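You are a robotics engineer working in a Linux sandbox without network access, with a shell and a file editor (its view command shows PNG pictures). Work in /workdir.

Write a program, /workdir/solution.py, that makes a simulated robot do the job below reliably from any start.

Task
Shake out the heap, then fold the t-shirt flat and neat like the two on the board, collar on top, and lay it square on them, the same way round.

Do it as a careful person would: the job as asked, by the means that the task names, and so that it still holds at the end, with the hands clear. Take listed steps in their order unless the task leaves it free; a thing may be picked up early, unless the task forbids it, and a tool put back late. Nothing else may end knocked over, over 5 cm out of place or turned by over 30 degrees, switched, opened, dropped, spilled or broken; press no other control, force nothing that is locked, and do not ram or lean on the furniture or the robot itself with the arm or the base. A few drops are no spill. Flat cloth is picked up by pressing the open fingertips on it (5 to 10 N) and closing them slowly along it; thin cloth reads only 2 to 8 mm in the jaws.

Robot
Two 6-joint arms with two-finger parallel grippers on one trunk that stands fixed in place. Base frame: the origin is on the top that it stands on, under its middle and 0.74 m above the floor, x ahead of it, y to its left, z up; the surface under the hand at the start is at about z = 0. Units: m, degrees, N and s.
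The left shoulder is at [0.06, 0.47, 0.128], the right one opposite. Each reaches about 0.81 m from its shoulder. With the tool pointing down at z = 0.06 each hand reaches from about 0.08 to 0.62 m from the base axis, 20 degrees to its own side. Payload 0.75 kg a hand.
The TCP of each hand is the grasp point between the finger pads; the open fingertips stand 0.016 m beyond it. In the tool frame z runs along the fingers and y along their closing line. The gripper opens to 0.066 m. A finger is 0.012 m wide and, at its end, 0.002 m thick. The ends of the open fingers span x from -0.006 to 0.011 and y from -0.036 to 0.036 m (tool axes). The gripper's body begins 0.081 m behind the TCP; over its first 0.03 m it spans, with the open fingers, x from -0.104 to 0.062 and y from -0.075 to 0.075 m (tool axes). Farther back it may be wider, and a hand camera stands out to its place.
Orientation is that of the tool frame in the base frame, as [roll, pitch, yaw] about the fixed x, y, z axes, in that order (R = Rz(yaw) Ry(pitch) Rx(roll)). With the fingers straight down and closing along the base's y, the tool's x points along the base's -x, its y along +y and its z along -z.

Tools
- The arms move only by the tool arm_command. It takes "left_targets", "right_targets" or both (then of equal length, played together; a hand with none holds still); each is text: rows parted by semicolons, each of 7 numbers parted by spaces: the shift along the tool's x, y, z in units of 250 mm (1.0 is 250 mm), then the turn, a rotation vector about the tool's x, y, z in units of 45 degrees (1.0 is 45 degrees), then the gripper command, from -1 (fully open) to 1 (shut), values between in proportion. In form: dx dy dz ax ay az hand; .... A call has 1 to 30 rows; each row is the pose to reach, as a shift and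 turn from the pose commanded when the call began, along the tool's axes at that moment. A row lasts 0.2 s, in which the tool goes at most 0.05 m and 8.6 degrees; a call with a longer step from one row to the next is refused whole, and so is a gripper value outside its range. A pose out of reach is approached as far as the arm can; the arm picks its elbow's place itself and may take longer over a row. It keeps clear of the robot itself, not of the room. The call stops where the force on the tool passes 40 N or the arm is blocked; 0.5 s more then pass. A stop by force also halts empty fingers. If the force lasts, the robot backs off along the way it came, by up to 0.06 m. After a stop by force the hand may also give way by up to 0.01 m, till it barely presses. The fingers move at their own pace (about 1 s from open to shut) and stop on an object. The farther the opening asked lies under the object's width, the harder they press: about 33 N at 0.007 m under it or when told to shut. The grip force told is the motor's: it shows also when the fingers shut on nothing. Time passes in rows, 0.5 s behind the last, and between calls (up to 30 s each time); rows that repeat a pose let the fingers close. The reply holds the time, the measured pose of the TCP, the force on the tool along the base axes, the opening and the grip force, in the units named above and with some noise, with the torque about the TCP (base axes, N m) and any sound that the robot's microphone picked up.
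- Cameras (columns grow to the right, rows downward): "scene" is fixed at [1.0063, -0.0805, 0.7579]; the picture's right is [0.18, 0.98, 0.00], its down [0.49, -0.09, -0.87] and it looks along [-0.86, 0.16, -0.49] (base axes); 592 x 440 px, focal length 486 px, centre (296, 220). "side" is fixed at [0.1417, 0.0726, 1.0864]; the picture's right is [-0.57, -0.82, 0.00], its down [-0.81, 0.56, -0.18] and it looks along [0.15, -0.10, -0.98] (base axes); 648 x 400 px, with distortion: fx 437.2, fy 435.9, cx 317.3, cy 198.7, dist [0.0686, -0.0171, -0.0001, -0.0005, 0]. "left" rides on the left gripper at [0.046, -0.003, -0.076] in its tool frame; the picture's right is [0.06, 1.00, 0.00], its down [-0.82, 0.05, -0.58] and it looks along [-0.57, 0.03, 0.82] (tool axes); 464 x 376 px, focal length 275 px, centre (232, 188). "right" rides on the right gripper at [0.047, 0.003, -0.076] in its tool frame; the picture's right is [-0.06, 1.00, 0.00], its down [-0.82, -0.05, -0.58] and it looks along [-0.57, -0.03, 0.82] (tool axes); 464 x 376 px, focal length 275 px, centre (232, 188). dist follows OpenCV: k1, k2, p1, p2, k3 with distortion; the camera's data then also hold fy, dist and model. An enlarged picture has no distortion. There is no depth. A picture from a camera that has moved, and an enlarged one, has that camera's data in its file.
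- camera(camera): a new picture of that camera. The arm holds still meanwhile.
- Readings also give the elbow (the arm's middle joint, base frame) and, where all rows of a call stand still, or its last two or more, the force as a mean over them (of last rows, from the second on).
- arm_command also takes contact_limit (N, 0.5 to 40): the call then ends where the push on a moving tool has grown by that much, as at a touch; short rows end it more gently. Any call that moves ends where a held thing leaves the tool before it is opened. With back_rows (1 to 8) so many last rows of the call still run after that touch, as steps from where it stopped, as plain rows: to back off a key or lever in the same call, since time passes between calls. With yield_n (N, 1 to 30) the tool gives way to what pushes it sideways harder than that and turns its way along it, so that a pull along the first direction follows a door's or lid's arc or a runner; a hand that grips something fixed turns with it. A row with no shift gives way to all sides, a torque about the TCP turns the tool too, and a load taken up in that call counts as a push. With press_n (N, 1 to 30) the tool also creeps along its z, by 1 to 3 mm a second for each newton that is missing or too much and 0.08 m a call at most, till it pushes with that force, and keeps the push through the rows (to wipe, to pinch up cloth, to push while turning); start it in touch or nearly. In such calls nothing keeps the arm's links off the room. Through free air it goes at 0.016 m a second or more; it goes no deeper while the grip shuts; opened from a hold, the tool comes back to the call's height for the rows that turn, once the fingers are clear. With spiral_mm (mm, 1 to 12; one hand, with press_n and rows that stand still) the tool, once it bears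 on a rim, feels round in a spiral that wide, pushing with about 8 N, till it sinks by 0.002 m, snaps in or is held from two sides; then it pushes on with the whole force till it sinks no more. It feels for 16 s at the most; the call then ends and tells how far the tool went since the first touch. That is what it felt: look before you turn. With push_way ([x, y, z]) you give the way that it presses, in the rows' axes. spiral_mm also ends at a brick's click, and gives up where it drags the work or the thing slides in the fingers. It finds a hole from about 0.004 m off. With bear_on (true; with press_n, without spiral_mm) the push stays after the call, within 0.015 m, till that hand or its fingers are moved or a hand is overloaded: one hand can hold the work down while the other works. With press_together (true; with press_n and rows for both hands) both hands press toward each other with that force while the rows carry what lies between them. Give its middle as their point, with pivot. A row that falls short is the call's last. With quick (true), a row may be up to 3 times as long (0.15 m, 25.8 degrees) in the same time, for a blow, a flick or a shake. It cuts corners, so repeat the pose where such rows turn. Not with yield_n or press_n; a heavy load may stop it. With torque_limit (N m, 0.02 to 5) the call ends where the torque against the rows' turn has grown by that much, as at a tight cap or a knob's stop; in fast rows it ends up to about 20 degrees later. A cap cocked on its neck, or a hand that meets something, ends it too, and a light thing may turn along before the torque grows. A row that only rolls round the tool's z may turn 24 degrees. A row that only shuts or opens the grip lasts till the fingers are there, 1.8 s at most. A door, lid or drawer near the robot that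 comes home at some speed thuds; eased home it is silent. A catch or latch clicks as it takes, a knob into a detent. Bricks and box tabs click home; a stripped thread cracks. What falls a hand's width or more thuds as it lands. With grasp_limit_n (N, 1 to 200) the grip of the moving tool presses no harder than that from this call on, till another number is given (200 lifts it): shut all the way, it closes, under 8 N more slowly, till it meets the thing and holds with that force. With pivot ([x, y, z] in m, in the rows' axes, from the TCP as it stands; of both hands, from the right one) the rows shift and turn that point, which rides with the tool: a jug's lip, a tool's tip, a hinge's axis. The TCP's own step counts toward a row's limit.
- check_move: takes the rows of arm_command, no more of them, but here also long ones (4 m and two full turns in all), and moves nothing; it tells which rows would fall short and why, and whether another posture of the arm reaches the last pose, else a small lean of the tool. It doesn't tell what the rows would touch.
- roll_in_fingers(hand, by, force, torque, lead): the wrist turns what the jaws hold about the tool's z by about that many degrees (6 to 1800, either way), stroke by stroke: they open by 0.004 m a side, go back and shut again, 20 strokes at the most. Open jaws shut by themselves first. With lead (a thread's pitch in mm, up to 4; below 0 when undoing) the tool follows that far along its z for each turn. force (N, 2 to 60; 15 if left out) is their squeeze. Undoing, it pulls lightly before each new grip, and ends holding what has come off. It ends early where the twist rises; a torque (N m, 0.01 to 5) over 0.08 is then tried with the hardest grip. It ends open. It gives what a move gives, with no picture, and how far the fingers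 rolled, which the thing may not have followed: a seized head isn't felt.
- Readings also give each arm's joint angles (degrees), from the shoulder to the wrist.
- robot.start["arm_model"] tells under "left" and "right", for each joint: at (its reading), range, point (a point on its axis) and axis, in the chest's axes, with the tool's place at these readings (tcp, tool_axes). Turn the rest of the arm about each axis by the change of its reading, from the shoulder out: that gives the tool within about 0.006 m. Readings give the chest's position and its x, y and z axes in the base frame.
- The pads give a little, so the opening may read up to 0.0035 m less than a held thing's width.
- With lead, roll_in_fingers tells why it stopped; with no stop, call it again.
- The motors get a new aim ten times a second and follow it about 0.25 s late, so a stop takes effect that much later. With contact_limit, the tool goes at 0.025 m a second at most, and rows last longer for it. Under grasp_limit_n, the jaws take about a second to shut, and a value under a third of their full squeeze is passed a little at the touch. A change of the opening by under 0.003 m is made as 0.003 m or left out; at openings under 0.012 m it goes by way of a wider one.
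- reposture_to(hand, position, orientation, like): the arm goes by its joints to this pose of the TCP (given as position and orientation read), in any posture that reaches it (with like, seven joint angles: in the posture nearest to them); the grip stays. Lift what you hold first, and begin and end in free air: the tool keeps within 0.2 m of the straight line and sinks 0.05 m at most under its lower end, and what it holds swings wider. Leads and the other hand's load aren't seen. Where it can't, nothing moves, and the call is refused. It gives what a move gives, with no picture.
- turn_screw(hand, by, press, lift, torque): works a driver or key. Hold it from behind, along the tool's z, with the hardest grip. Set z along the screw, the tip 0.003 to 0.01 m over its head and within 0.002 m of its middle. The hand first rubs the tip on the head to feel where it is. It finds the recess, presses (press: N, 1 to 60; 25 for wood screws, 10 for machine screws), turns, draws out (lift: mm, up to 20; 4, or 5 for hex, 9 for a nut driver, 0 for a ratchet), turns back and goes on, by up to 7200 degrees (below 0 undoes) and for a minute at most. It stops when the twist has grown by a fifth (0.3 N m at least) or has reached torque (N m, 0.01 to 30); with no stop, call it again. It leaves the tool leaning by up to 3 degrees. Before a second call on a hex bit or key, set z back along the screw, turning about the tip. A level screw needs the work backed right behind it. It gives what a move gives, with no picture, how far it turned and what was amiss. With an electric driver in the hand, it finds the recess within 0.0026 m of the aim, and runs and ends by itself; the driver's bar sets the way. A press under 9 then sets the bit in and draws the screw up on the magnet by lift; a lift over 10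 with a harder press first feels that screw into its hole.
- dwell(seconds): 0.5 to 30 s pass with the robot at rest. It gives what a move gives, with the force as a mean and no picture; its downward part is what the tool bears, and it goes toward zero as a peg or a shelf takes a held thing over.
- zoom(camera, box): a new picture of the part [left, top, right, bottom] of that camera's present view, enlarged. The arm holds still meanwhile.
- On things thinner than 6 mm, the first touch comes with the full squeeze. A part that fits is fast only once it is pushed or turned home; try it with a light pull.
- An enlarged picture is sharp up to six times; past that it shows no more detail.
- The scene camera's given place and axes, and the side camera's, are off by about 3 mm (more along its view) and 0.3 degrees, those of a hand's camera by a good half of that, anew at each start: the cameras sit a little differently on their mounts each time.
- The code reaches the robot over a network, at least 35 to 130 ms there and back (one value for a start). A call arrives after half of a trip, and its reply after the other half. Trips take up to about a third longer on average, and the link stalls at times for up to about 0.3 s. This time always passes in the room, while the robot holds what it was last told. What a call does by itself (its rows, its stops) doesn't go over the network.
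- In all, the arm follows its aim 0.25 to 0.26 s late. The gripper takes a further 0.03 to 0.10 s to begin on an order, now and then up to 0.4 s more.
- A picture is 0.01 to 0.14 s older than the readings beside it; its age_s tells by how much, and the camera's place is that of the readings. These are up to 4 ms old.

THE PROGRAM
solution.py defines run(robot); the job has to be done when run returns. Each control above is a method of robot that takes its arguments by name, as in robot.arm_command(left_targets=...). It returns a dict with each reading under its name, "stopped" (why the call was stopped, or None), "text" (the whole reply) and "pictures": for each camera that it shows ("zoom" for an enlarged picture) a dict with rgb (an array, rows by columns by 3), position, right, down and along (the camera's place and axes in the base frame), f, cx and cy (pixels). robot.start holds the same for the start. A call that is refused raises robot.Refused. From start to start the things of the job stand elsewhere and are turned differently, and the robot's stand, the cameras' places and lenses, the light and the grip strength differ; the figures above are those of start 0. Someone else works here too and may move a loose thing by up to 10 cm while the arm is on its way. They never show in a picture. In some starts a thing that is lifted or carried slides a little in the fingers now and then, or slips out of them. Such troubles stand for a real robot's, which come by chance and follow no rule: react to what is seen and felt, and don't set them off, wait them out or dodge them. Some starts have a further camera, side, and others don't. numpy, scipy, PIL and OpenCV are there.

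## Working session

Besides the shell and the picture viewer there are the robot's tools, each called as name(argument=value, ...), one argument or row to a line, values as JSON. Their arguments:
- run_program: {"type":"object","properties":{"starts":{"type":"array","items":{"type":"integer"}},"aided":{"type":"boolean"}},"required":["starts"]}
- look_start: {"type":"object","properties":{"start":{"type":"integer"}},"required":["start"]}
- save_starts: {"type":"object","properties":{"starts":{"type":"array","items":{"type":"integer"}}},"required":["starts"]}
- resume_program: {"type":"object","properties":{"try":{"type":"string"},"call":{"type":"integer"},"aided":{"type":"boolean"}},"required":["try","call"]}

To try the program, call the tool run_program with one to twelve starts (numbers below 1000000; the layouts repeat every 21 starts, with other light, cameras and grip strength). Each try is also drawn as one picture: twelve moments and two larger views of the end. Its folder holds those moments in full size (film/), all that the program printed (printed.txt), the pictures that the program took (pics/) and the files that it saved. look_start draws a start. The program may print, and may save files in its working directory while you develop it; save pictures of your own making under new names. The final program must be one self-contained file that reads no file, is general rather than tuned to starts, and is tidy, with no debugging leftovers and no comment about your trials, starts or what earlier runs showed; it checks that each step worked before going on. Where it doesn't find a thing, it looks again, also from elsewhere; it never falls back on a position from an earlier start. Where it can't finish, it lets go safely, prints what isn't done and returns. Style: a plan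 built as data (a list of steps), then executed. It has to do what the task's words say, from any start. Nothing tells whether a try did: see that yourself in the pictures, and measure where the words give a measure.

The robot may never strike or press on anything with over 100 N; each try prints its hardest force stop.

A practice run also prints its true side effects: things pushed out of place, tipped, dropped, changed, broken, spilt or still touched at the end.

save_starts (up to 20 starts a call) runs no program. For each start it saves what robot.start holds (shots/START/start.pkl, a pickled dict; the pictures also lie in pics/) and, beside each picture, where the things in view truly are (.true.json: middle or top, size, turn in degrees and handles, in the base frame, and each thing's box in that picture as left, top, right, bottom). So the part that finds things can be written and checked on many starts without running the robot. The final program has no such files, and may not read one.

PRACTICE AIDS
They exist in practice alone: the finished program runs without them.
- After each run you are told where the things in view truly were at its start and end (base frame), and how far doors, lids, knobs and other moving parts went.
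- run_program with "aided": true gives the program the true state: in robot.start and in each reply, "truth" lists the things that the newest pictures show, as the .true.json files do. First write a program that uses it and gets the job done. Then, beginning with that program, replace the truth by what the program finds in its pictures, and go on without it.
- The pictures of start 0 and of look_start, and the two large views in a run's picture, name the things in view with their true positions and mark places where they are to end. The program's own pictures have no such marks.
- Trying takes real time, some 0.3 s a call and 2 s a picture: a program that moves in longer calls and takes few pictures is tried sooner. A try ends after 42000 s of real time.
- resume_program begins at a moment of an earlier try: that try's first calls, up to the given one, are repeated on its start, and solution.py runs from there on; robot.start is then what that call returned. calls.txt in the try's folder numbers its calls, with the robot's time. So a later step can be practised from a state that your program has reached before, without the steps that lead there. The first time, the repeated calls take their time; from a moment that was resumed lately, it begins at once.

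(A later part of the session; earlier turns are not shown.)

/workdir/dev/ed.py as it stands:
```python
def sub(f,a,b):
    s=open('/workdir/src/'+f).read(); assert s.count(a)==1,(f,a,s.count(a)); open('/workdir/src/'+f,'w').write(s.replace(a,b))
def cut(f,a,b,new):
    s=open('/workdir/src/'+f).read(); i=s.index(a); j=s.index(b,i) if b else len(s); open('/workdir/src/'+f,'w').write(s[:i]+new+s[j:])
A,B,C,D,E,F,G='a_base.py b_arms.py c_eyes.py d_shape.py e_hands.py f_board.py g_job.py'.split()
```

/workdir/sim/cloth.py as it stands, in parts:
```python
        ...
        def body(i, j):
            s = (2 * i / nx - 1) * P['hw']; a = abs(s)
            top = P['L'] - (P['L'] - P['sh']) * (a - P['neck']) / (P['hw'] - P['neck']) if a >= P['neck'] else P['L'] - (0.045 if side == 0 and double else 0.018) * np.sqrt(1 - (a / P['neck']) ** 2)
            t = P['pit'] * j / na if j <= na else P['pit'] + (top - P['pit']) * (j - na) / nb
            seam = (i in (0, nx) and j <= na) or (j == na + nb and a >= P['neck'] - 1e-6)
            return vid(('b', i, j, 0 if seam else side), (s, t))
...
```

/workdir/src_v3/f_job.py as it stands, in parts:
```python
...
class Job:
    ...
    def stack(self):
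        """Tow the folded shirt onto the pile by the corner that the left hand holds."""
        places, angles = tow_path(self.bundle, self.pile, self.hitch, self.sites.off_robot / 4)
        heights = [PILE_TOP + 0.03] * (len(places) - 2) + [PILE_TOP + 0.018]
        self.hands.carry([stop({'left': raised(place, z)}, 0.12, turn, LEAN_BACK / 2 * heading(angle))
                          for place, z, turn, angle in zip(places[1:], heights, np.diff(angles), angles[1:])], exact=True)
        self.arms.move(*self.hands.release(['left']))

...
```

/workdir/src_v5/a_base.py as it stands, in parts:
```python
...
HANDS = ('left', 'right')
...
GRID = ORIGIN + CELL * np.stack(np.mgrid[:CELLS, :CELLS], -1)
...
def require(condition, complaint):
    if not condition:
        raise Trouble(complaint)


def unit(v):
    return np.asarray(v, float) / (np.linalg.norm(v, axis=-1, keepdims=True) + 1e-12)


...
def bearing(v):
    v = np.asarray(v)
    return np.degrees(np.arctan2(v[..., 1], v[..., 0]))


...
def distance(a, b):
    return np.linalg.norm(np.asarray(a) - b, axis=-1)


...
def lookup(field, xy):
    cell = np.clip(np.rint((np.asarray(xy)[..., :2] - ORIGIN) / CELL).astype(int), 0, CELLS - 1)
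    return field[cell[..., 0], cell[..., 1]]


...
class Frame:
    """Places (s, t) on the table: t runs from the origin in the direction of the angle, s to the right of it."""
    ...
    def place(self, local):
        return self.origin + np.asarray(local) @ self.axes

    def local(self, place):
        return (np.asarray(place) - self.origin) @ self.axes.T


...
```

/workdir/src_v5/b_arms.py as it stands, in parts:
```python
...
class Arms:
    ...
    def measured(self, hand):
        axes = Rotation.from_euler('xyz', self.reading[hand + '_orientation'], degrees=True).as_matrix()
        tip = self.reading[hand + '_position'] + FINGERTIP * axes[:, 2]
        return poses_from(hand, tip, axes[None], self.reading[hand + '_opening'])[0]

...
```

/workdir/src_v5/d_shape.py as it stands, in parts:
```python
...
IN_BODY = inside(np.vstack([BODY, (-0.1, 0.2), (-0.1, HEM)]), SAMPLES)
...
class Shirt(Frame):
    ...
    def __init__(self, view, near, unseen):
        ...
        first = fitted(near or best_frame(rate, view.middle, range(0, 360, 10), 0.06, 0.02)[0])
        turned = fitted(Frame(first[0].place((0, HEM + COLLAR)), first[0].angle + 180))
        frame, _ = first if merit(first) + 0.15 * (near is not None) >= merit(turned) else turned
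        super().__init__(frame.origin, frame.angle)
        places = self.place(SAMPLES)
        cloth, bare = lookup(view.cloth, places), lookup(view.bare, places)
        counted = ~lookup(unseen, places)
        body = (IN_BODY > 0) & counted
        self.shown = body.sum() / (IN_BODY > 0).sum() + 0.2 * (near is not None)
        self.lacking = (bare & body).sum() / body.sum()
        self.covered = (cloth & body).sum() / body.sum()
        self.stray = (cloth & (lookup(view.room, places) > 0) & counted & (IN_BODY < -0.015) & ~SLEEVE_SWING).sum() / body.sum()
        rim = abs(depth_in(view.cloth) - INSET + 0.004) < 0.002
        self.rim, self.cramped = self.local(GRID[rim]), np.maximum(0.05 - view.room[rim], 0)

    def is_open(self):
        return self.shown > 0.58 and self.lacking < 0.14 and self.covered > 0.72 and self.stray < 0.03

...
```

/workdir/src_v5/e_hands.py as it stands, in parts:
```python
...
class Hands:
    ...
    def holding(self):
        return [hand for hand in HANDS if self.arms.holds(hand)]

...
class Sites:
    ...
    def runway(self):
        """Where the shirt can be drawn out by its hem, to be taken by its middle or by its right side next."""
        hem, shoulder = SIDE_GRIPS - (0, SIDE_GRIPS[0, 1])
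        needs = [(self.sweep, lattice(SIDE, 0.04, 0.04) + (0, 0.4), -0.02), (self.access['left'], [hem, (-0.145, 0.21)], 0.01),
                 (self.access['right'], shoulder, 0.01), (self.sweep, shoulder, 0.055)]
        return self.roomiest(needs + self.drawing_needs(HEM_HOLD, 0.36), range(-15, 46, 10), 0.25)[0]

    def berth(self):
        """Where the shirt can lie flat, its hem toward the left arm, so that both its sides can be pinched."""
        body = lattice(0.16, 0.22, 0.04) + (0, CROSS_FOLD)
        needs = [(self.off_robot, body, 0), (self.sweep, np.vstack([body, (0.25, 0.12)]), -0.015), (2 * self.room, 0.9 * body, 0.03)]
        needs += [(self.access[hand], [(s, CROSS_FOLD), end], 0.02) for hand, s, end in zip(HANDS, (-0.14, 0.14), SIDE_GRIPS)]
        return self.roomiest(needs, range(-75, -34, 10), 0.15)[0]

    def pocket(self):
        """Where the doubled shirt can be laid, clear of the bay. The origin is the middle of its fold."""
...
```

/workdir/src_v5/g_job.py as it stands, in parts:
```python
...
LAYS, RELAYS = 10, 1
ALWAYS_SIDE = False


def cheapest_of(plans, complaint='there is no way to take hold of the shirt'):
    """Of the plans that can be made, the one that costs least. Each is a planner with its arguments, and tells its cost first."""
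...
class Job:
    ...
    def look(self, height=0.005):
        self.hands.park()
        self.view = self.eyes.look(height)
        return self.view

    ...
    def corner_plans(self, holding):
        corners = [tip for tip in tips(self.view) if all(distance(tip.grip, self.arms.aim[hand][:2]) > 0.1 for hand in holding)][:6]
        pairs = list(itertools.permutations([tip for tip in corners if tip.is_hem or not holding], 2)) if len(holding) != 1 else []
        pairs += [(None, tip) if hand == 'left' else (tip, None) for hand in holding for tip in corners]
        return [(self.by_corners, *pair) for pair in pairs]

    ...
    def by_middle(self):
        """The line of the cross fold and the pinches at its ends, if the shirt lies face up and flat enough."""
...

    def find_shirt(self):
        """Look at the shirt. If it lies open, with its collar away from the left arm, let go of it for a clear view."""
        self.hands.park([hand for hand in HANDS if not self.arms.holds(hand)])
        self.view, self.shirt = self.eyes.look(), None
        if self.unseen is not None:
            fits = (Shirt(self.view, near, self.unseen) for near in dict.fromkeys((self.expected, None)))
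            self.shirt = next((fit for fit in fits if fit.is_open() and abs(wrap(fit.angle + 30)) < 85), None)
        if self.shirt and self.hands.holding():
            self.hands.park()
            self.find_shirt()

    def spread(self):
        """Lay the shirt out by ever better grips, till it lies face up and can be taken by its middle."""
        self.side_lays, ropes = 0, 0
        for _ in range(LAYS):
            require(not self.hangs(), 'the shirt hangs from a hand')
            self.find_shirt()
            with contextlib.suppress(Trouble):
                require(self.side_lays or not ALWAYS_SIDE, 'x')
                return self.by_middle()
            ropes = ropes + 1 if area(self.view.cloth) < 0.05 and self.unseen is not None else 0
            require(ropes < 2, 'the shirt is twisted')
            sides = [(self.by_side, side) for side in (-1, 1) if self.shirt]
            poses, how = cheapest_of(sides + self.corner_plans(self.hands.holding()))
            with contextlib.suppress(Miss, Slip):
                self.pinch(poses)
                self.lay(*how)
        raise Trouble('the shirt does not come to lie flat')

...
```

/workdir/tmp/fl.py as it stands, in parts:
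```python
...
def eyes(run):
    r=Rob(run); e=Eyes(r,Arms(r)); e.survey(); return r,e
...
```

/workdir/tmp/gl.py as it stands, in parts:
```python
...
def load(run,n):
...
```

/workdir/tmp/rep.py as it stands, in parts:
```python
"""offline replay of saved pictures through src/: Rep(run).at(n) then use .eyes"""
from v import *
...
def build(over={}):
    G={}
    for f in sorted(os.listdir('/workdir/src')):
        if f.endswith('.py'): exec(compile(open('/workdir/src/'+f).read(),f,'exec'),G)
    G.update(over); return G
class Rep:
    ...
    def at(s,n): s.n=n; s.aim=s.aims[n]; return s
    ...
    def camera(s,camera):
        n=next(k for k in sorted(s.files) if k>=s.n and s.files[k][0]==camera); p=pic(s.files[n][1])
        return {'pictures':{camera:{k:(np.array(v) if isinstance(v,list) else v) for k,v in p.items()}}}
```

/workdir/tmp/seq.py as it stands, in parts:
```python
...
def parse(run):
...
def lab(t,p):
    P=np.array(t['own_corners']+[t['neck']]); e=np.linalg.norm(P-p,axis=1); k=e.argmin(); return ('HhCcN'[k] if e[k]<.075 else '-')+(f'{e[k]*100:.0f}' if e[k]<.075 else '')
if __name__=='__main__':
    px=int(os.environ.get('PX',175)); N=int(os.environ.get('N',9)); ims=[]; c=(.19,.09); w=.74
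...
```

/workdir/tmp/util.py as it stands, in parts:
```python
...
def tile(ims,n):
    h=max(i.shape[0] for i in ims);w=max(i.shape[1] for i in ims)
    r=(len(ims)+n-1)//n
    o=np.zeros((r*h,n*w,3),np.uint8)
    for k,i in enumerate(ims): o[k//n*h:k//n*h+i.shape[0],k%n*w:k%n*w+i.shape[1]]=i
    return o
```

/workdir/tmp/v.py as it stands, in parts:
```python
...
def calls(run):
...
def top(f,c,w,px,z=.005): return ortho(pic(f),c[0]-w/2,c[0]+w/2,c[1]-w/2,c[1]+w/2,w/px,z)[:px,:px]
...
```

```bash
cd /workdir/tmp; cat > dec.py <<'EOF'
"""dec.py RUN lanes[:lo:hi] : re-decide every spread step of a run with the present src/.  env OPEN=1: only those where the log had an open fit"""
from rep import *
from seq import parse,lab
import contextlib
G=build(); globals().update({k:G[k] for k in 'GRID Frame bearing distance area Shirt HANDS Trouble View wrap lookup'.split()})
def job_for(run):
    R=Rep(G,run); J=G['Job'].__new__(G['Job']); J.eyes=R.eyes; J.arms=R; J.hands=G['Hands'](R,R.eyes); J.missed=[]
    J.sites=G['Sites'](J.eyes); J.runway,J.berth,J.pocket=J.sites.runway(),J.sites.berth(),J.sites.pocket(); return J
def lane(a):
    s,*r=a.split(':'); lo,hi=map(int,r) if r else (0,999); run=f'{RUN}_start{s}' if '/' not in s else s.replace('/','_start'); TR,got,ev,W,T=parse(run); C=calls(run); J=job_for(run); A=J.arms; out=[]; sides=0
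    for j,(n,kind) in enumerate(ev):
        nxt=ev[j+1][0] if j+1<len(ev) else 9999; sides=0 if kind=='trail' else sides+kind.startswith('side')
        looks=[x[0] for x in C if n<x[0]<min(nxt,n+14) and x[1]=='side' and 'find_shirt' in x[2]]
        if not looks or not lo<=looks[0]<=hi: continue
        m=looks[0]; parked=[k for k in looks if min(A.aims[k][h][2] for h in HANDS)>.2]
        aim={h:np.r_[A.aims[m][h][:6],0 if A.aims[m][h][2]<.1 else .066] for h in HANDS}
        v1=A.at(m).eyes.look(); v2=A.at(parked[0]).eyes.look() if parked else v1; A.at(m); A.aim=aim; A.holds=lambda h:A.aim[h][6]==0
        l,r=(aim[h][:2] for h in HANDS); F=Frame((l+r)/2,bearing(r-l)+90); tail=np.sign(F.local(v1.middle)[1])
        J.unseen=None if kind=='trail' else F.local(GRID)[...,1]*tail<.02; J.expected=Frame(F.place((0,.226)),F.angle) if kind=='hem' else J.berth if kind.startswith('side') else None; J.side_lays=sides
        real=J.eyes.look; J.eyes.look=lambda *a:v1 if J.hands.holding() else v2
        def park(hands=HANDS):
            for h in hands: A.aim[h]=G['PARK'][h].copy()
        J.hands.park=park; J.find_shirt(); J.eyes.look=real; why=''; poses={}
        if os.environ.get('OPEN') and not (J.shirt or parked or kind in('hem','side','side-')): continue
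        try:
            try: f,poses=J.by_middle(); k='MID'
            except Trouble as e:
                why=str(e)[-12:]; poses,how=J.next_lay()
                k='SIDE%+d'%how[3] if how[0] is not None and how[0] is not J.runway else 'HEM' if how[0] is J.runway else 'far'; k+=f' {how[1]:.2f}'
        except Trouble as e: k='none'
        u=parked[0] if parked and not J.hands.holding() else m; i=next(i for i,x in enumerate(C) if x[0]==u); px=int(os.environ.get('PX',230)); c=(.19,.09); w=.74
        im=top(C[i][4],c,w,px); im=np.where(im.sum(2,keepdims=True)>0,im,top(C[i+1][4],c,w,px)); im=(255*(im/255.)**.8).astype('u1').copy(); to=lambda q:(int((c[1]+w/2-q[1])/w*px),int((c[0]+w/2-q[0])/w*px))
        g=(np.arange(px)+.5)/px*w; P=np.stack(np.meshgrid(c[0]+w/2-g,c[1]+w/2-g,indexing='ij'),-1); im[abs(lookup(J.eyes.room,P))<.002]=0
        t=TR.get(u+1) or TR[max(x for x in TR if x<=u)]
        for q,col in zip(t['own_corners']+[t['neck']],[(0,255,255),(0,120,255),(255,255,0),(255,150,0),(255,255,255)]): cv2.circle(im,to(q),2,col,-1)
        if J.shirt: cv2.polylines(im,[np.array([to(J.shirt.place(q*(sg,1))) for sg in(1,-1) for q in G['BODY'][::sg]])],True,(255,255,255),1)
        for h,p in poses.items(): cv2.circle(im,to(p),6,(0,255,0) if h=='left' else (0,0,255),2)
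        cv2.putText(im,f'{s}:{m} {kind}>{k}',(2,12),0,.42,(0,90,0),2); cv2.putText(im,f'{s}:{m} {kind}>{k}',(2,12),0,.42,(0,255,0),1); cv2.putText(im,why if J.shirt else '',(2,px-5),0,.38,(0,0,255),1)
        res=' '.join(lab(t,np.r_[poses[h][:2],.005] if h in poses else got[m][h[0]]) for h in HANDS)
        out.append((im,f'{m}:{kind}>{k}[{res}]'))
    return s,out
if __name__=='__main__':
    RUN=sys.argv[1]
    from multiprocessing import Pool
    with Pool(2) as p: O=p.map(lane,sys.argv[2:],1)
    if os.environ.get('TXT'):
        for s,o in O: print(s,*[x[1] for x in o])
    cv2.imwrite('o.png',tile([x[0] for s,o in O for x in o],int(os.environ.get('N',8)))[...,::-1])
EOF
cd /workdir; cat > /tmp/e1.py <<'EOF'
from ed import *
sub(G,"""    def spread(self):""","""    def next_lay(self):
        sides = [(self.by_side, side) for side in (-1, 1) if self.shirt]
        return cheapest_of(sides + self.corner_plans(self.hands.holding()))

    def spread(self):""")
sub(G,"""            sides = [(self.by_side, side) for side in (-1, 1) if self.shirt]
            poses, how = cheapest_of(sides + self.corner_plans(self.hands.holding()))
""","""            poses, how = self.next_lay()
""")
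sub(G,"""                require(self.side_lays or not ALWAYS_SIDE, 'x')
""","")
sub(G,"ALWAYS_SIDE = False\n","")
EOF
PYTHONPATH=dev python /tmp/e1.py; cd tmp; time OPEN=1 PX=240 python dec.py 018 40 41 42 43 45 47 51 52 54 55 58 18
```

```text
real	0m35.973s
user	1m5.788s
sys	0m1.117s
```

View /workdir/tmp/o.png

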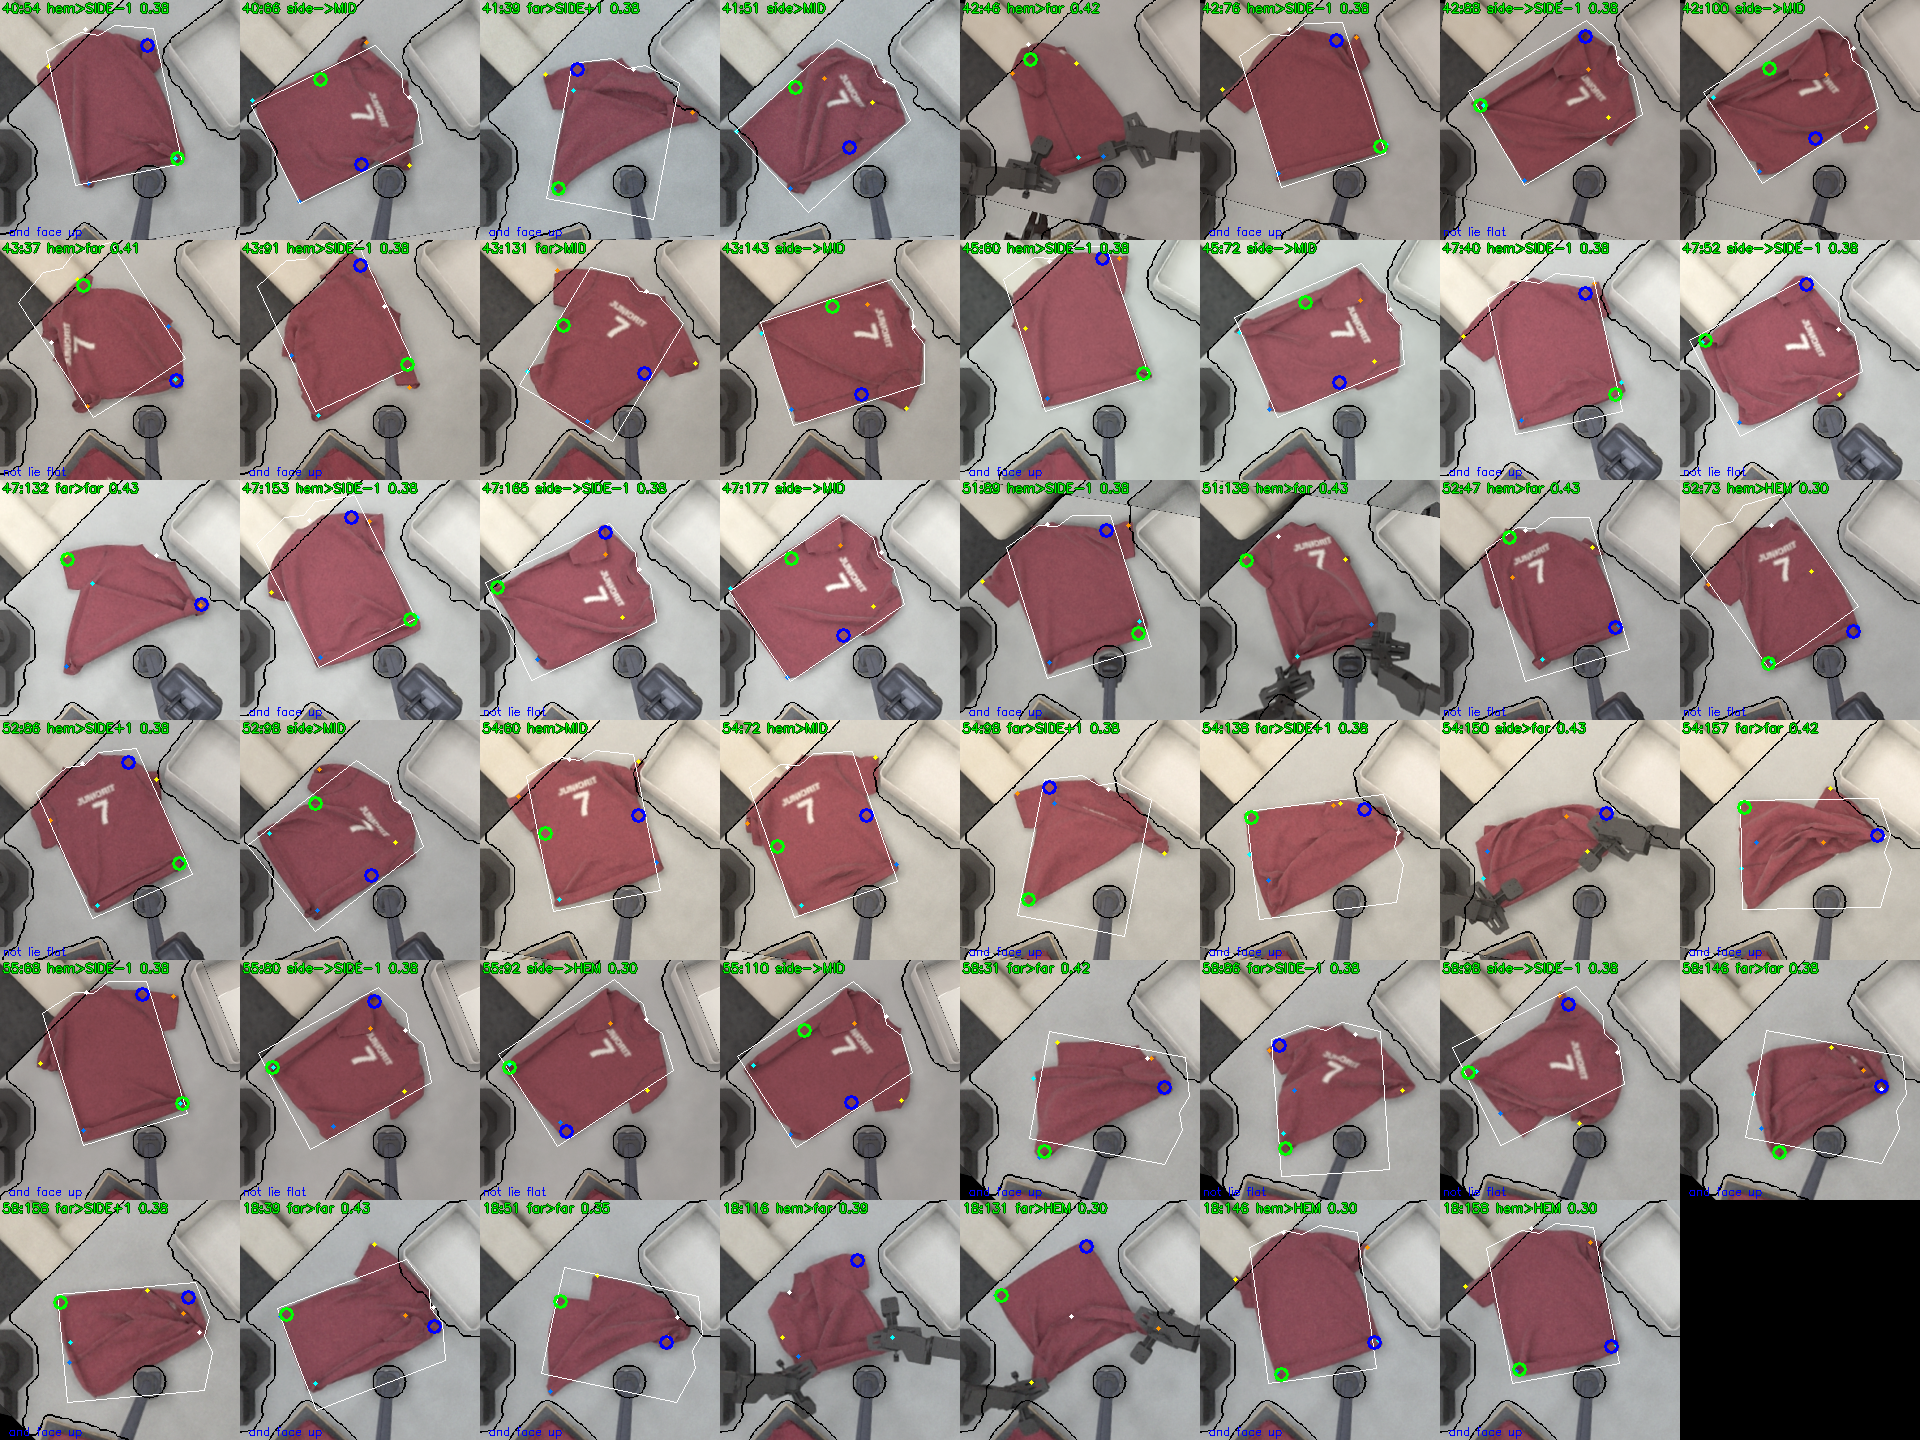

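```bash
cd /workdir; cat > /tmp/e1.py <<'EOF'
from ed import *
sub(D,"self.shown = body.sum() / (IN_BODY > 0).sum() + 0.2 * (near is not None)","self.shown = body.sum() / (IN_BODY > 0).sum() + 0.3 * (near is not None)")
sub(D,"return self.shown > 0.58 and","return self.shown > 0.82 and")
EOF
PYTHONPATH=dev python /tmp/e1.py; cd tmp; sed -i "s/        if os.environ.get('OPEN') and not/        if os.environ.get('SHUT') and (kind=='trail' or J.shirt or parked): continue\n        if os.environ.get('OPEN') and not/" dec.py; time SHUT=1 TXT=1 PX=210 N=9 python dec.py 018 40 41 42 43 45 47 51 52 54 55 58 18
```

```text
40 38:far>far 0.43[C2 c2] 45:far>HEM 0.30[h3 H2]
41
42 32:far>far 0.42[N1 h2] 39:far>HEM 0.30[- -] 46:hem>far 0.42[N5 -] 53:far>far 0.39[C2 -] 60:far>far 0.40[C1 c2] 67:far>HEM 0.30[h2 H2]
43 30:far>HEM 0.30[c3 H1] 49:far>far 0.34[c0 H5] 56:far>far 0.42[C5 H4] 63:far>far 0.43[C3 c2] 70:far>far 0.43[C4 H2] 77:far>far 0.41[C4 c2] 84:far>HEM 0.30[H2 c3]
45 30:far>far 0.43[- N2] 37:far>far 0.40[- c2] 44:far>far 0.43[C2 c1] 51:far>HEM 0.30[h2 H2]
47 31:far>HEM 0.30[h2 H3] 125:far>far 0.43[h2 c2] 144:far>HEM 0.30[h3 H3]
51 31:far>far 0.32[C1 c5] 38:far>far 0.37[C1 H2] 45:far>far 0.36[N4 H2] 52:far>far 0.40[C3 H1] 59:far>far 0.35[C3 c1] 66:far>far 0.41[h3 c1] 73:far>far 0.42[C2 c1] 80:far>HEM 0.30[h2 H2] 131:far>HEM 0.30[H2 h3] 138:hem>far 0.43[c1 h3] 145:far>far 0.43[c1 C2] 152:far>HEM 0.30[H2 h2]
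52 33:far>far 0.43[H1 N1] 40:far>HEM 0.30[H2 h2] 59:far>far 0.43[c2 h3] 66:far>HEM 0.30[H2 h3]
54 30:far>far 0.35[C1 h2] 37:far>far 0.42[- h1] 44:far>far 0.38[c6 C1] 51:far>HEM 0.30[H1 h1] 84:far>far 0.42[c3 C1] 91:far>far 0.43[H4 C1] 150:side>far 0.43[- N2] 175:far>far 0.37[- -]
55 38:far>far 0.34[- N3] 45:far>far 0.35[- c2] 52:far>far 0.43[C2 c1] 59:far>HEM 0.30[h2 H2]
58 43:far>far 0.31[C2 N7] 50:far>far 0.40[h3 -] 58:far>far 0.31[H3 -] 65:far>far 0.37[h5 c4] 72:far>far 0.34[- C1] 79:far>far 0.41[- C1] 139:far>far 0.38[h6 N2]
18 63:far>far 0.36[h1 c3] 70:far>far 0.29[H5 c3] 77:far>none[H4 c3] 109:far>HEM 0.30[h5 H2] 116:hem>far 0.39[h5 c2] 124:far>far 0.41[C2 c1]
real	0m27.582s
user	0m52.211s
sys	0m0.727s
```

View /workdir/tmp/o.png

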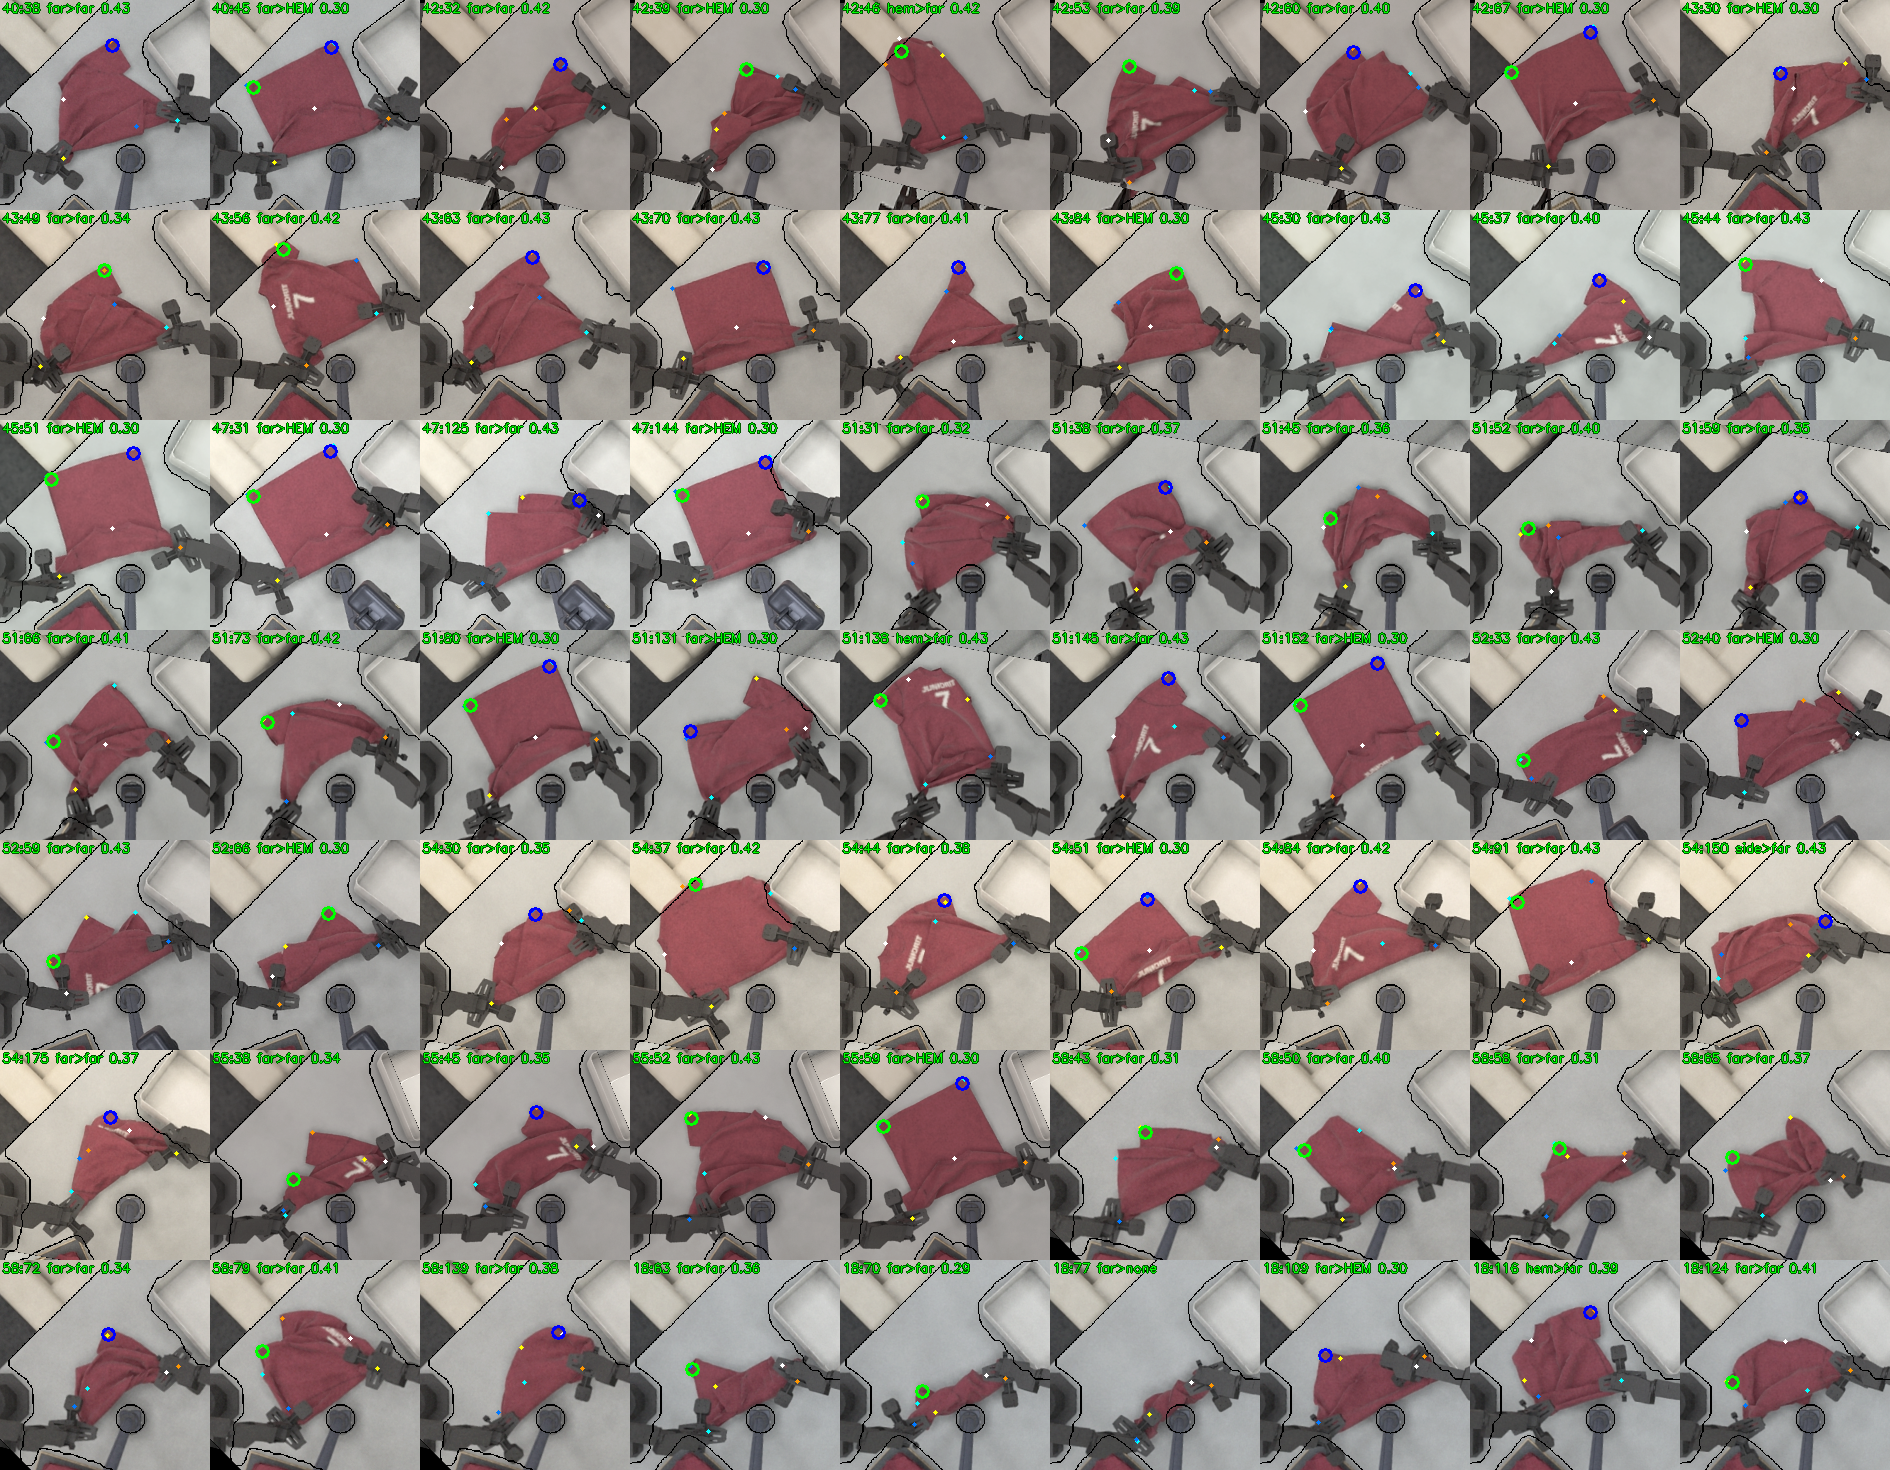

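```bash
cd /workdir/tmp; cat > sag.py <<'EOF'
from rep import *
from seq import parse,lab
G=build(); globals().update({k:G[k] for k in 'distance raised unit bearing'.split()})
ims=[]
for a in sys.argv[1:]:
    run=a.replace('/','_start'); TR,got,ev,W,T=parse(run); C=calls(run); R=Rep(G,run)
    for n,kind in ev:
        if kind!='far': continue
        c=next((x for x in C if x[0]>n and x[1]=='scene' and 'snap' in x[2]),None)
        if not c or c[0]>n+4: continue
        m=c[0]; l,r=got[m]['l'],got[m]['r']; w=distance(l,r)
        if w>float(os.environ.get('W',.405)) or l[2]<.3: continue
        p=R.at(m).camera('scene')['pictures']['scene']; px=190; k=(np.arange(px)+.5)/px*.6
        P=(l+r)/2+(k[None,:,None]-.3)*unit(r-l)+(.08-k[:,None,None])*np.array([0,0,1]); u,v=G['project'](p,P)
        im=cv2.remap(p['rgb'],(u-.5).astype('f4'),(v-.5).astype('f4'),1); ang=np.degrees(np.arcsin(abs(unit((l+r)/2-p['position'])@unit(r-l))))
        s=R.eyes.slack(l,r) if hasattr(R.eyes,'slack') else 0
        for q in(-w/2,w/2): cv2.circle(im,(int((q+.3)/.6*px),int(.08/.6*px)),3,(0,255,0),1)
        cv2.putText(im,f"{a[4:]}:{m} {lab(TR[m],l)} {lab(TR[m],r)} {w*100:.0f}>{s*100:.0f} a{ang:.0f}",(2,px-5),0,.4,(0,0,255),1); ims.append(im)
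cv2.imwrite('o.png',tile(ims,9)[...,::-1]); print(len(ims))
EOF
python sag.py 018/{40,41,42,43,45,47,51,52,54,55,58,18}; python - <<'EOF'
import glob,pickle,numpy as np,re,json
A=[]
for f in glob.glob('/workdir/shots/*/start.pkl'):
    p=pickle.load(open(f,'rb'))['pictures']['scene']['position']; A.append((round(float(np.degrees(np.arctan2(p[1]-.05,p[0]-.35)))),round(float(p[2]),1)))
print(sorted(A))
for f in sorted(glob.glob('/workdir/runs/0*_start*/log.txt')):
    T=[];
    for l in open(f):
        if 'press_n' in l: break
        if 'TRUTH' in l:
            try: T.append(json.loads(l.split('TRUTH')[1])['neck'])
            except Exception: pass
    if len(T)>1 and np.abs(np.array(T[0])-T[-1]).max()>.015: print(f,T[0],T[-1])
EOF
```

```text
37
[(-174, 0.6), (-171, 0.7), (-158, 0.9), (-154, 0.8), (-153, 0.9), (-149, 0.9), (-149, 1.1), (-146, 0.7), (-146, 0.8), (-141, 0.8), (-138, 1.1), (-131, 0.8), (-126, 1.0), (-125, 0.7), (-107, 0.9), (-48, 0.7), (-40, 0.9), (-36, 0.7), (-35, 0.7), (-33, 0.8), (-28, 0.8), (-26, 0.6), (-26, 0.7), (-26, 0.8), (-24, 0.7), (-23, 0.7), (-20, 0.7), (-20, 0.8), (-18, 0.8), (-18, 0.9), (-16, 0.7), (-16, 0.9), (-15, 1.2), (-14, 0.9), (-13, 0.9), (-12, 0.9), (-12, 0.9), (-11, 0.8), (-8, 0.7), (-7, 0.7), (-3, 0.9), (-1, 0.7), (2, 0.7), (2, 0.8), (2, 0.8), (5, 0.8), (8, 0.9), (9, 1.0), (10, 0.7), (10, 0.7), (13, 1.0), (17, 0.9), (18, 0.7), (18, 0.8), (18, 0.8), (18, 0.8), (18, 0.9), (20, 0.8), (25, 0.8), (26, 0.7), (27, 1.0), (50, 0.9), (134, 0.7), (153, 0.8), (154, 0.8), (175, 0.7)]
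```

View /workdir/tmp/o.png

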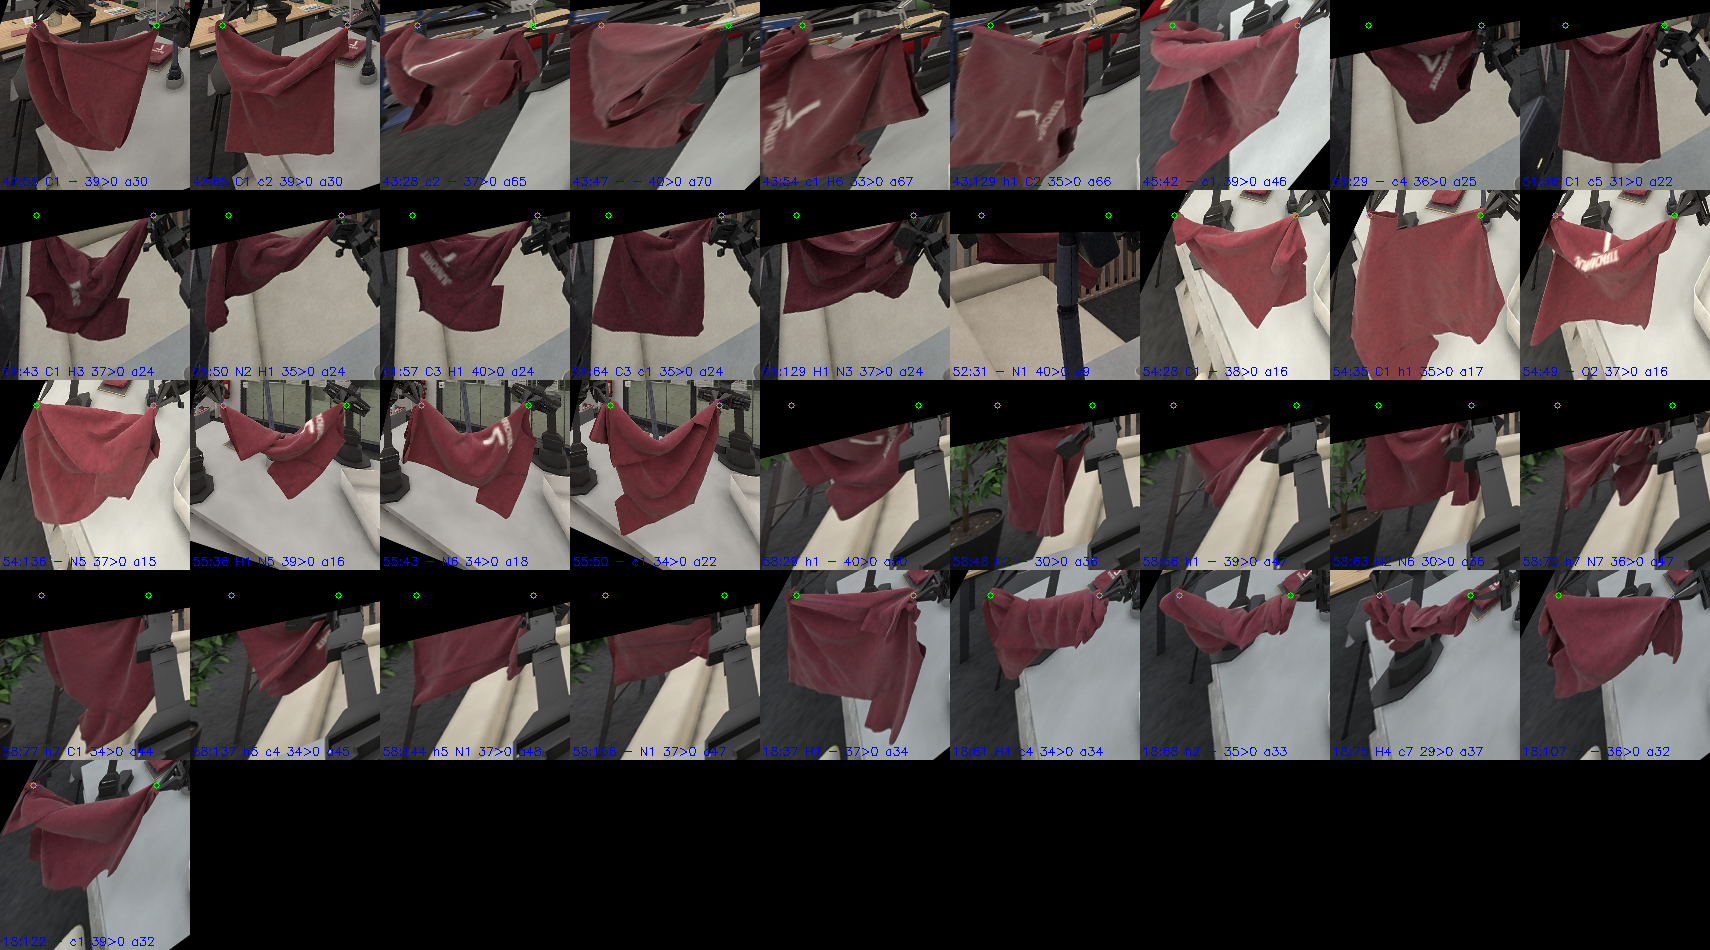

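```bash
cd /workdir/tmp; cat > taut.py <<'EOF'
import glob,re,numpy as np
rows=[]
for f in sorted(glob.glob('/workdir/runs/01[68]_start*/log.txt')+glob.glob('/workdir/runs/008_start*/log.txt')):
    B=re.split(r'\n(?=\[\d+ )',open(f).read())
    for b in B:
        h=b.split('\n')[0]
        if 'left_targets' in h and 'right_targets' in h and ('hoist' in h or 'carry' in h):
            m=re.findall(r'([lr]) aim=(\[.*?\]) \[.*?\] got=(\[.*?\])',b); F=re.findall(r'F=(\[.*?\]) op=(\S+)',b)
            if len(m)<2: continue
            a=[np.array(eval(x[1])) for x in m]; g=[np.array(eval(x[2])) for x in m]; u=(a[0]-a[1]); w=np.linalg.norm(u); u/=w
            if g[0][2]<.2: continue
            rows.append((w-(g[0]-g[1])@u,w,-np.array(eval(F[0][0]))@u,np.array(eval(F[1][0]))@u,F[0][1],F[1][1],f.split('/')[3][1:].replace('_start','/'),h.split()[0][1:],'STOP' in h))
rows.sort(reverse=True)
for r in rows[:12]: print('%.3f w=%.2f F=%.1f %.1f'%r[:4],*r[4:])
a=np.array([r[:4] for r in rows]); print(len(a),np.percentile(a[:,0],[5,25,50,75,95]).round(3),np.percentile(a[:,2:].mean(1),[5,25,50,75,95]).round(1))
print('slips',[(r[6],r[7],round(r[1],2)) for r in rows if float(r[4])<.0004 or float(r[5])<.0004])
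EOF
python taut.py; grep -E "SHIRT|CHOICE" ../runs/018_start43/log.txt | grep -A1 "n=71" | cut -c1-250; grep -E "PILE|STROKE|^==" ../runs/018_start41/log.txt | sed -n '/put the board/,$p' | cut -c1-110; grep -E "PILE" ../runs/018_start41/log.txt | head -1
```

```text
0.028 w=0.30 F=0.2 -4.4 0.0026 0.0023 18/51 135 False
0.022 w=0.31 F=-2.5 -7.2 0.0027 0.0031 16/33 97 False
0.020 w=0.39 F=2.0 3.0 0.0032 0.0048 08/28 126 False
0.019 w=0.42 F=-1.1 -6.2 0.0032 0.0034 18/58 28 False
0.018 w=0.14 F=0.8 1.0 0.0019 0.0034 18/47 243 False
0.018 w=0.37 F=-2.4 -7.1 0.0039 0.0035 16/33 40 False
0.017 w=0.18 F=3.7 -1.1 0.0037 0.0025 08/3 100 False
0.017 w=0.41 F=1.4 -7.0 0.0035 0.0027 16/33 26 False
0.017 w=0.40 F=-2.1 -3.0 0.0062 0.0022 08/1 105 False
0.017 w=0.16 F=0.1 -1.0 0.0025 0.0042 16/28 156 False
0.015 w=0.38 F=-0.5 0.0 0.0019 0.0043 18/47 49 False
0.015 w=0.14 F=4.4 1.0 0.0022 0.0034 18/47 240 False
376 [-0.003  0.002  0.005  0.009  0.014] [-4.7 -3.3 -2.4 -1.1  1.6]
slips []
  SHIRT n=71 o=[0.111, 0.067] a=199.0 up=False shown=0.64 lack=0.00 cov=1.00 stray=0.01 open=True
  CHOICE spread [(-1.2, 'by_corners:-,q'), (-0.9, 'by_corners:H,-'), (-0.9, 'by_corners:q,-'), (-0.4, 'by_corners:-,o')] []
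== put the board back t=243 n=167
  STROKE (-0.07,0.00) 180x10 -> [-0.123, 0.169] 15.2
  PILE n=175 [-0.135, 0.162] 2.4
  STROKE (-0.00,0.08) 135x10 -> [-0.254, 0.225] 18.4
  PILE n=182 [-0.232, 0.214] 16.1
  STROKE (-0.00,0.00) 150x5 -> [-0.305, 0.232] 16.1
  PILE n=191 [-0.276, 0.213] 16.5
  STROKE (-0.00,-0.08) 150x3 -> [-0.319, 0.22] 13.1
  PILE n=200 [-0.268, 0.214] 17.2
  STROKE (0.07,0.08) 165x3 -> [-0.311, 0.219] 14.1
  PILE n=207 [-0.291, 0.206] 15.5
  STROKE (-0.00,0.00) 135x2 -> [-0.317, 0.221] 15.5
  PILE n=216 [-0.291, 0.206] 15.2
  STROKE (-0.00,0.00) 135x2 -> [-0.317, 0.221] 15.2
  PILE n=225 [-0.291, 0.205] 15.6
  STROKE (-0.00,0.00) 135x2 -> [-0.317, 0.22] 15.6
  PILE n=234 [-0.292, 0.205] 15.2
  STROKE (0.07,0.08) 120x2 -> [-0.315, 0.223] 17.1
  PILE n=241 [-0.293, 0.21] 15.9
  PILE n=93 [-0.314, 0.22] 15.8
```

```bash
cd /workdir/tmp; cat > st.py <<'EOF'
import glob,re,json,sys,numpy as np
for f in sorted(sum((glob.glob(f'/workdir/runs/{r}_start*/log.txt') for r in sys.argv[1:]),[])):
    P=None; S=None; back=False; o=[]; T=None; rel0=None; fe=[]
    for l in open(f):
        if l.startswith('=='): back='put the board' in l
        if 'TRUTH' in l: T=json.loads(l.split('TRUTH')[1])
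        m=re.match(r'  STROKE (\S+) (\d+)x(\d+) -> (\[.*?\]) (\S+)',l)
        if m:
            S=(np.array(eval(m[4])),float(m[5]),m[3])
            if back and rel0 is None and T: a=np.radians(P[1]); R=np.array([[np.sin(a),-np.cos(a)],[np.cos(a),np.sin(a)]]); rel0=(np.array(T['own_corners']+[T['neck']])[:,:2]-P[0])@R.T
        m=re.match(r'  PILE n=\d+ (\[.*?\]) (\S+)',l)
        if m:
            Q=(np.array(eval(m[1])),float(m[2]))
            if S:
                d=S[0]-P[0]; s=f"{np.linalg.norm(d)*1000:.0f}>{(Q[0]-P[0])@d/np.linalg.norm(d)*1000:.0f}"
                if back and T:
                    a=np.radians(Q[1]); R=np.array([[np.sin(a),-np.cos(a)],[np.cos(a),np.sin(a)]]); rel=(np.array(T['own_corners']+[T['neck']])[:,:2]-Q[0])@R.T; s+=f"({np.linalg.norm((rel-rel0).mean(0))*1000:.0f})"
                (o if back else fe).append(s); S=None
            P=Q
    if o: print(f.split('/')[3][1:].replace('_start','/'),'fetch',*fe,'| back',*o)
EOF
python st.py 016 018; sed -n '/^\[21[0-3] /,+3p' ../runs/018_start41/log.txt | grep -vE "TEXT|TRUTH" | cut -c1-150 | head -12
```

```text
16/21 fetch 193>182 133>126 39>47 49>57 | back 133>129(12) 66>49(7) 147>13(3) 133>117(9)
16/26 fetch 152>146 133>120 55>46 55>46 | back 139>151(11)
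16/28 fetch 142>155 41>23 147>132 30>16 30>13 | back 145>144(5) 132>144(7) 52>50(6)
16/29 fetch 156>150 139>135 42>27 34>31 26>31 | back 121>125(9) 120>124(14)
16/31 fetch 150>148 67>49 110>98 40>28 21>23 | back 165>175(20) 144>133(15) 31>21(15)
16/39 fetch 134>146 122>111 38>28 | back 157>152(24) 124>130(34) 52>43(34)
18/40 fetch 131>135 93>75 73>61 52>40 21>12 | back 145>153(20) 81>55(20) 94>103(23) 44>36(25) 31>34(27)
18/41 fetch 157>163 133>117 58>38 27>5 15>-6 26>14 | back 126>139(18) 135>110(17) 75>42(14) 44>-8(7) 43>22(8) 30>0(7) 30>-0(7) 30>1(7) 29>4(4)
18/42 fetch 193>194 133>123 21>27 54>61 | back 172>198(39) 141>136(43)
18/52 fetch 156>159 133>116 44>25 15>6 | back 140>132(5) 157>144(5)
18/55 fetch 89>88 121>123 77>64 78>73 27>16 26>14 22>11 | back 157>155(9) 83>87(12) 115>130(14)
[210 t=308.0 w=8565 cpu=0.01] arm_command bring/stroke/play left_targets=6 press_n=7
     l p=[-0.2941, 0.2079, 0.0774] o=[-180.0, 0.3, 15.5] F=[-0.7, -0.6, 7.4] op=0.0357 gf=0.0 q=[144, 20, 0, 91, 0, 68, -21]
[211 t=309.6 w=8650 cpu=0.01] arm_command bring/stroke/play left_targets=5 press_n=7
     l p=[-0.2926, 0.2078, 0.0766] o=[-179.9, 0.7, 15.7] F=[-7.6, -2.5, 9.0] op=0.0357 gf=0.1 q=[143, 20, 0, 92, 0, 67, -21]
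[212 t=310.8 w=8714 cpu=0.01] arm_command bring/stroke/play left_targets=3 press_n=7
     l p=[-0.2947, 0.2071, 0.0762] o=[179.6, -0.9, 17.6] F=[8.4, 3.4, 9.1] op=0.0357 gf=0.1 q=[144, 21, 0, 90, -1, 69, -18]
[213 t=313.4 w=8767 cpu=0.01] arm_command from_afar/park/play left_targets=10 right_targets=10 quick=True
     l p=[0.309, 0.4497, 0.2542] o=[179.9, -2.1, 170.0] F=[-2.0, 1.4, -2.4] op=0.0657 gf=0.1 q=[5, -19, 0, 105, 0, 96, -5]
     r p=[0.2726, -0.4794, 0.3021] o=[-179.9, -0.9, 177.6] F=[3.1, 0.6, 4.3] op=0.0659 gf=0.1 q=[-2, -25, 0, 100, 0, 106, 0]
```

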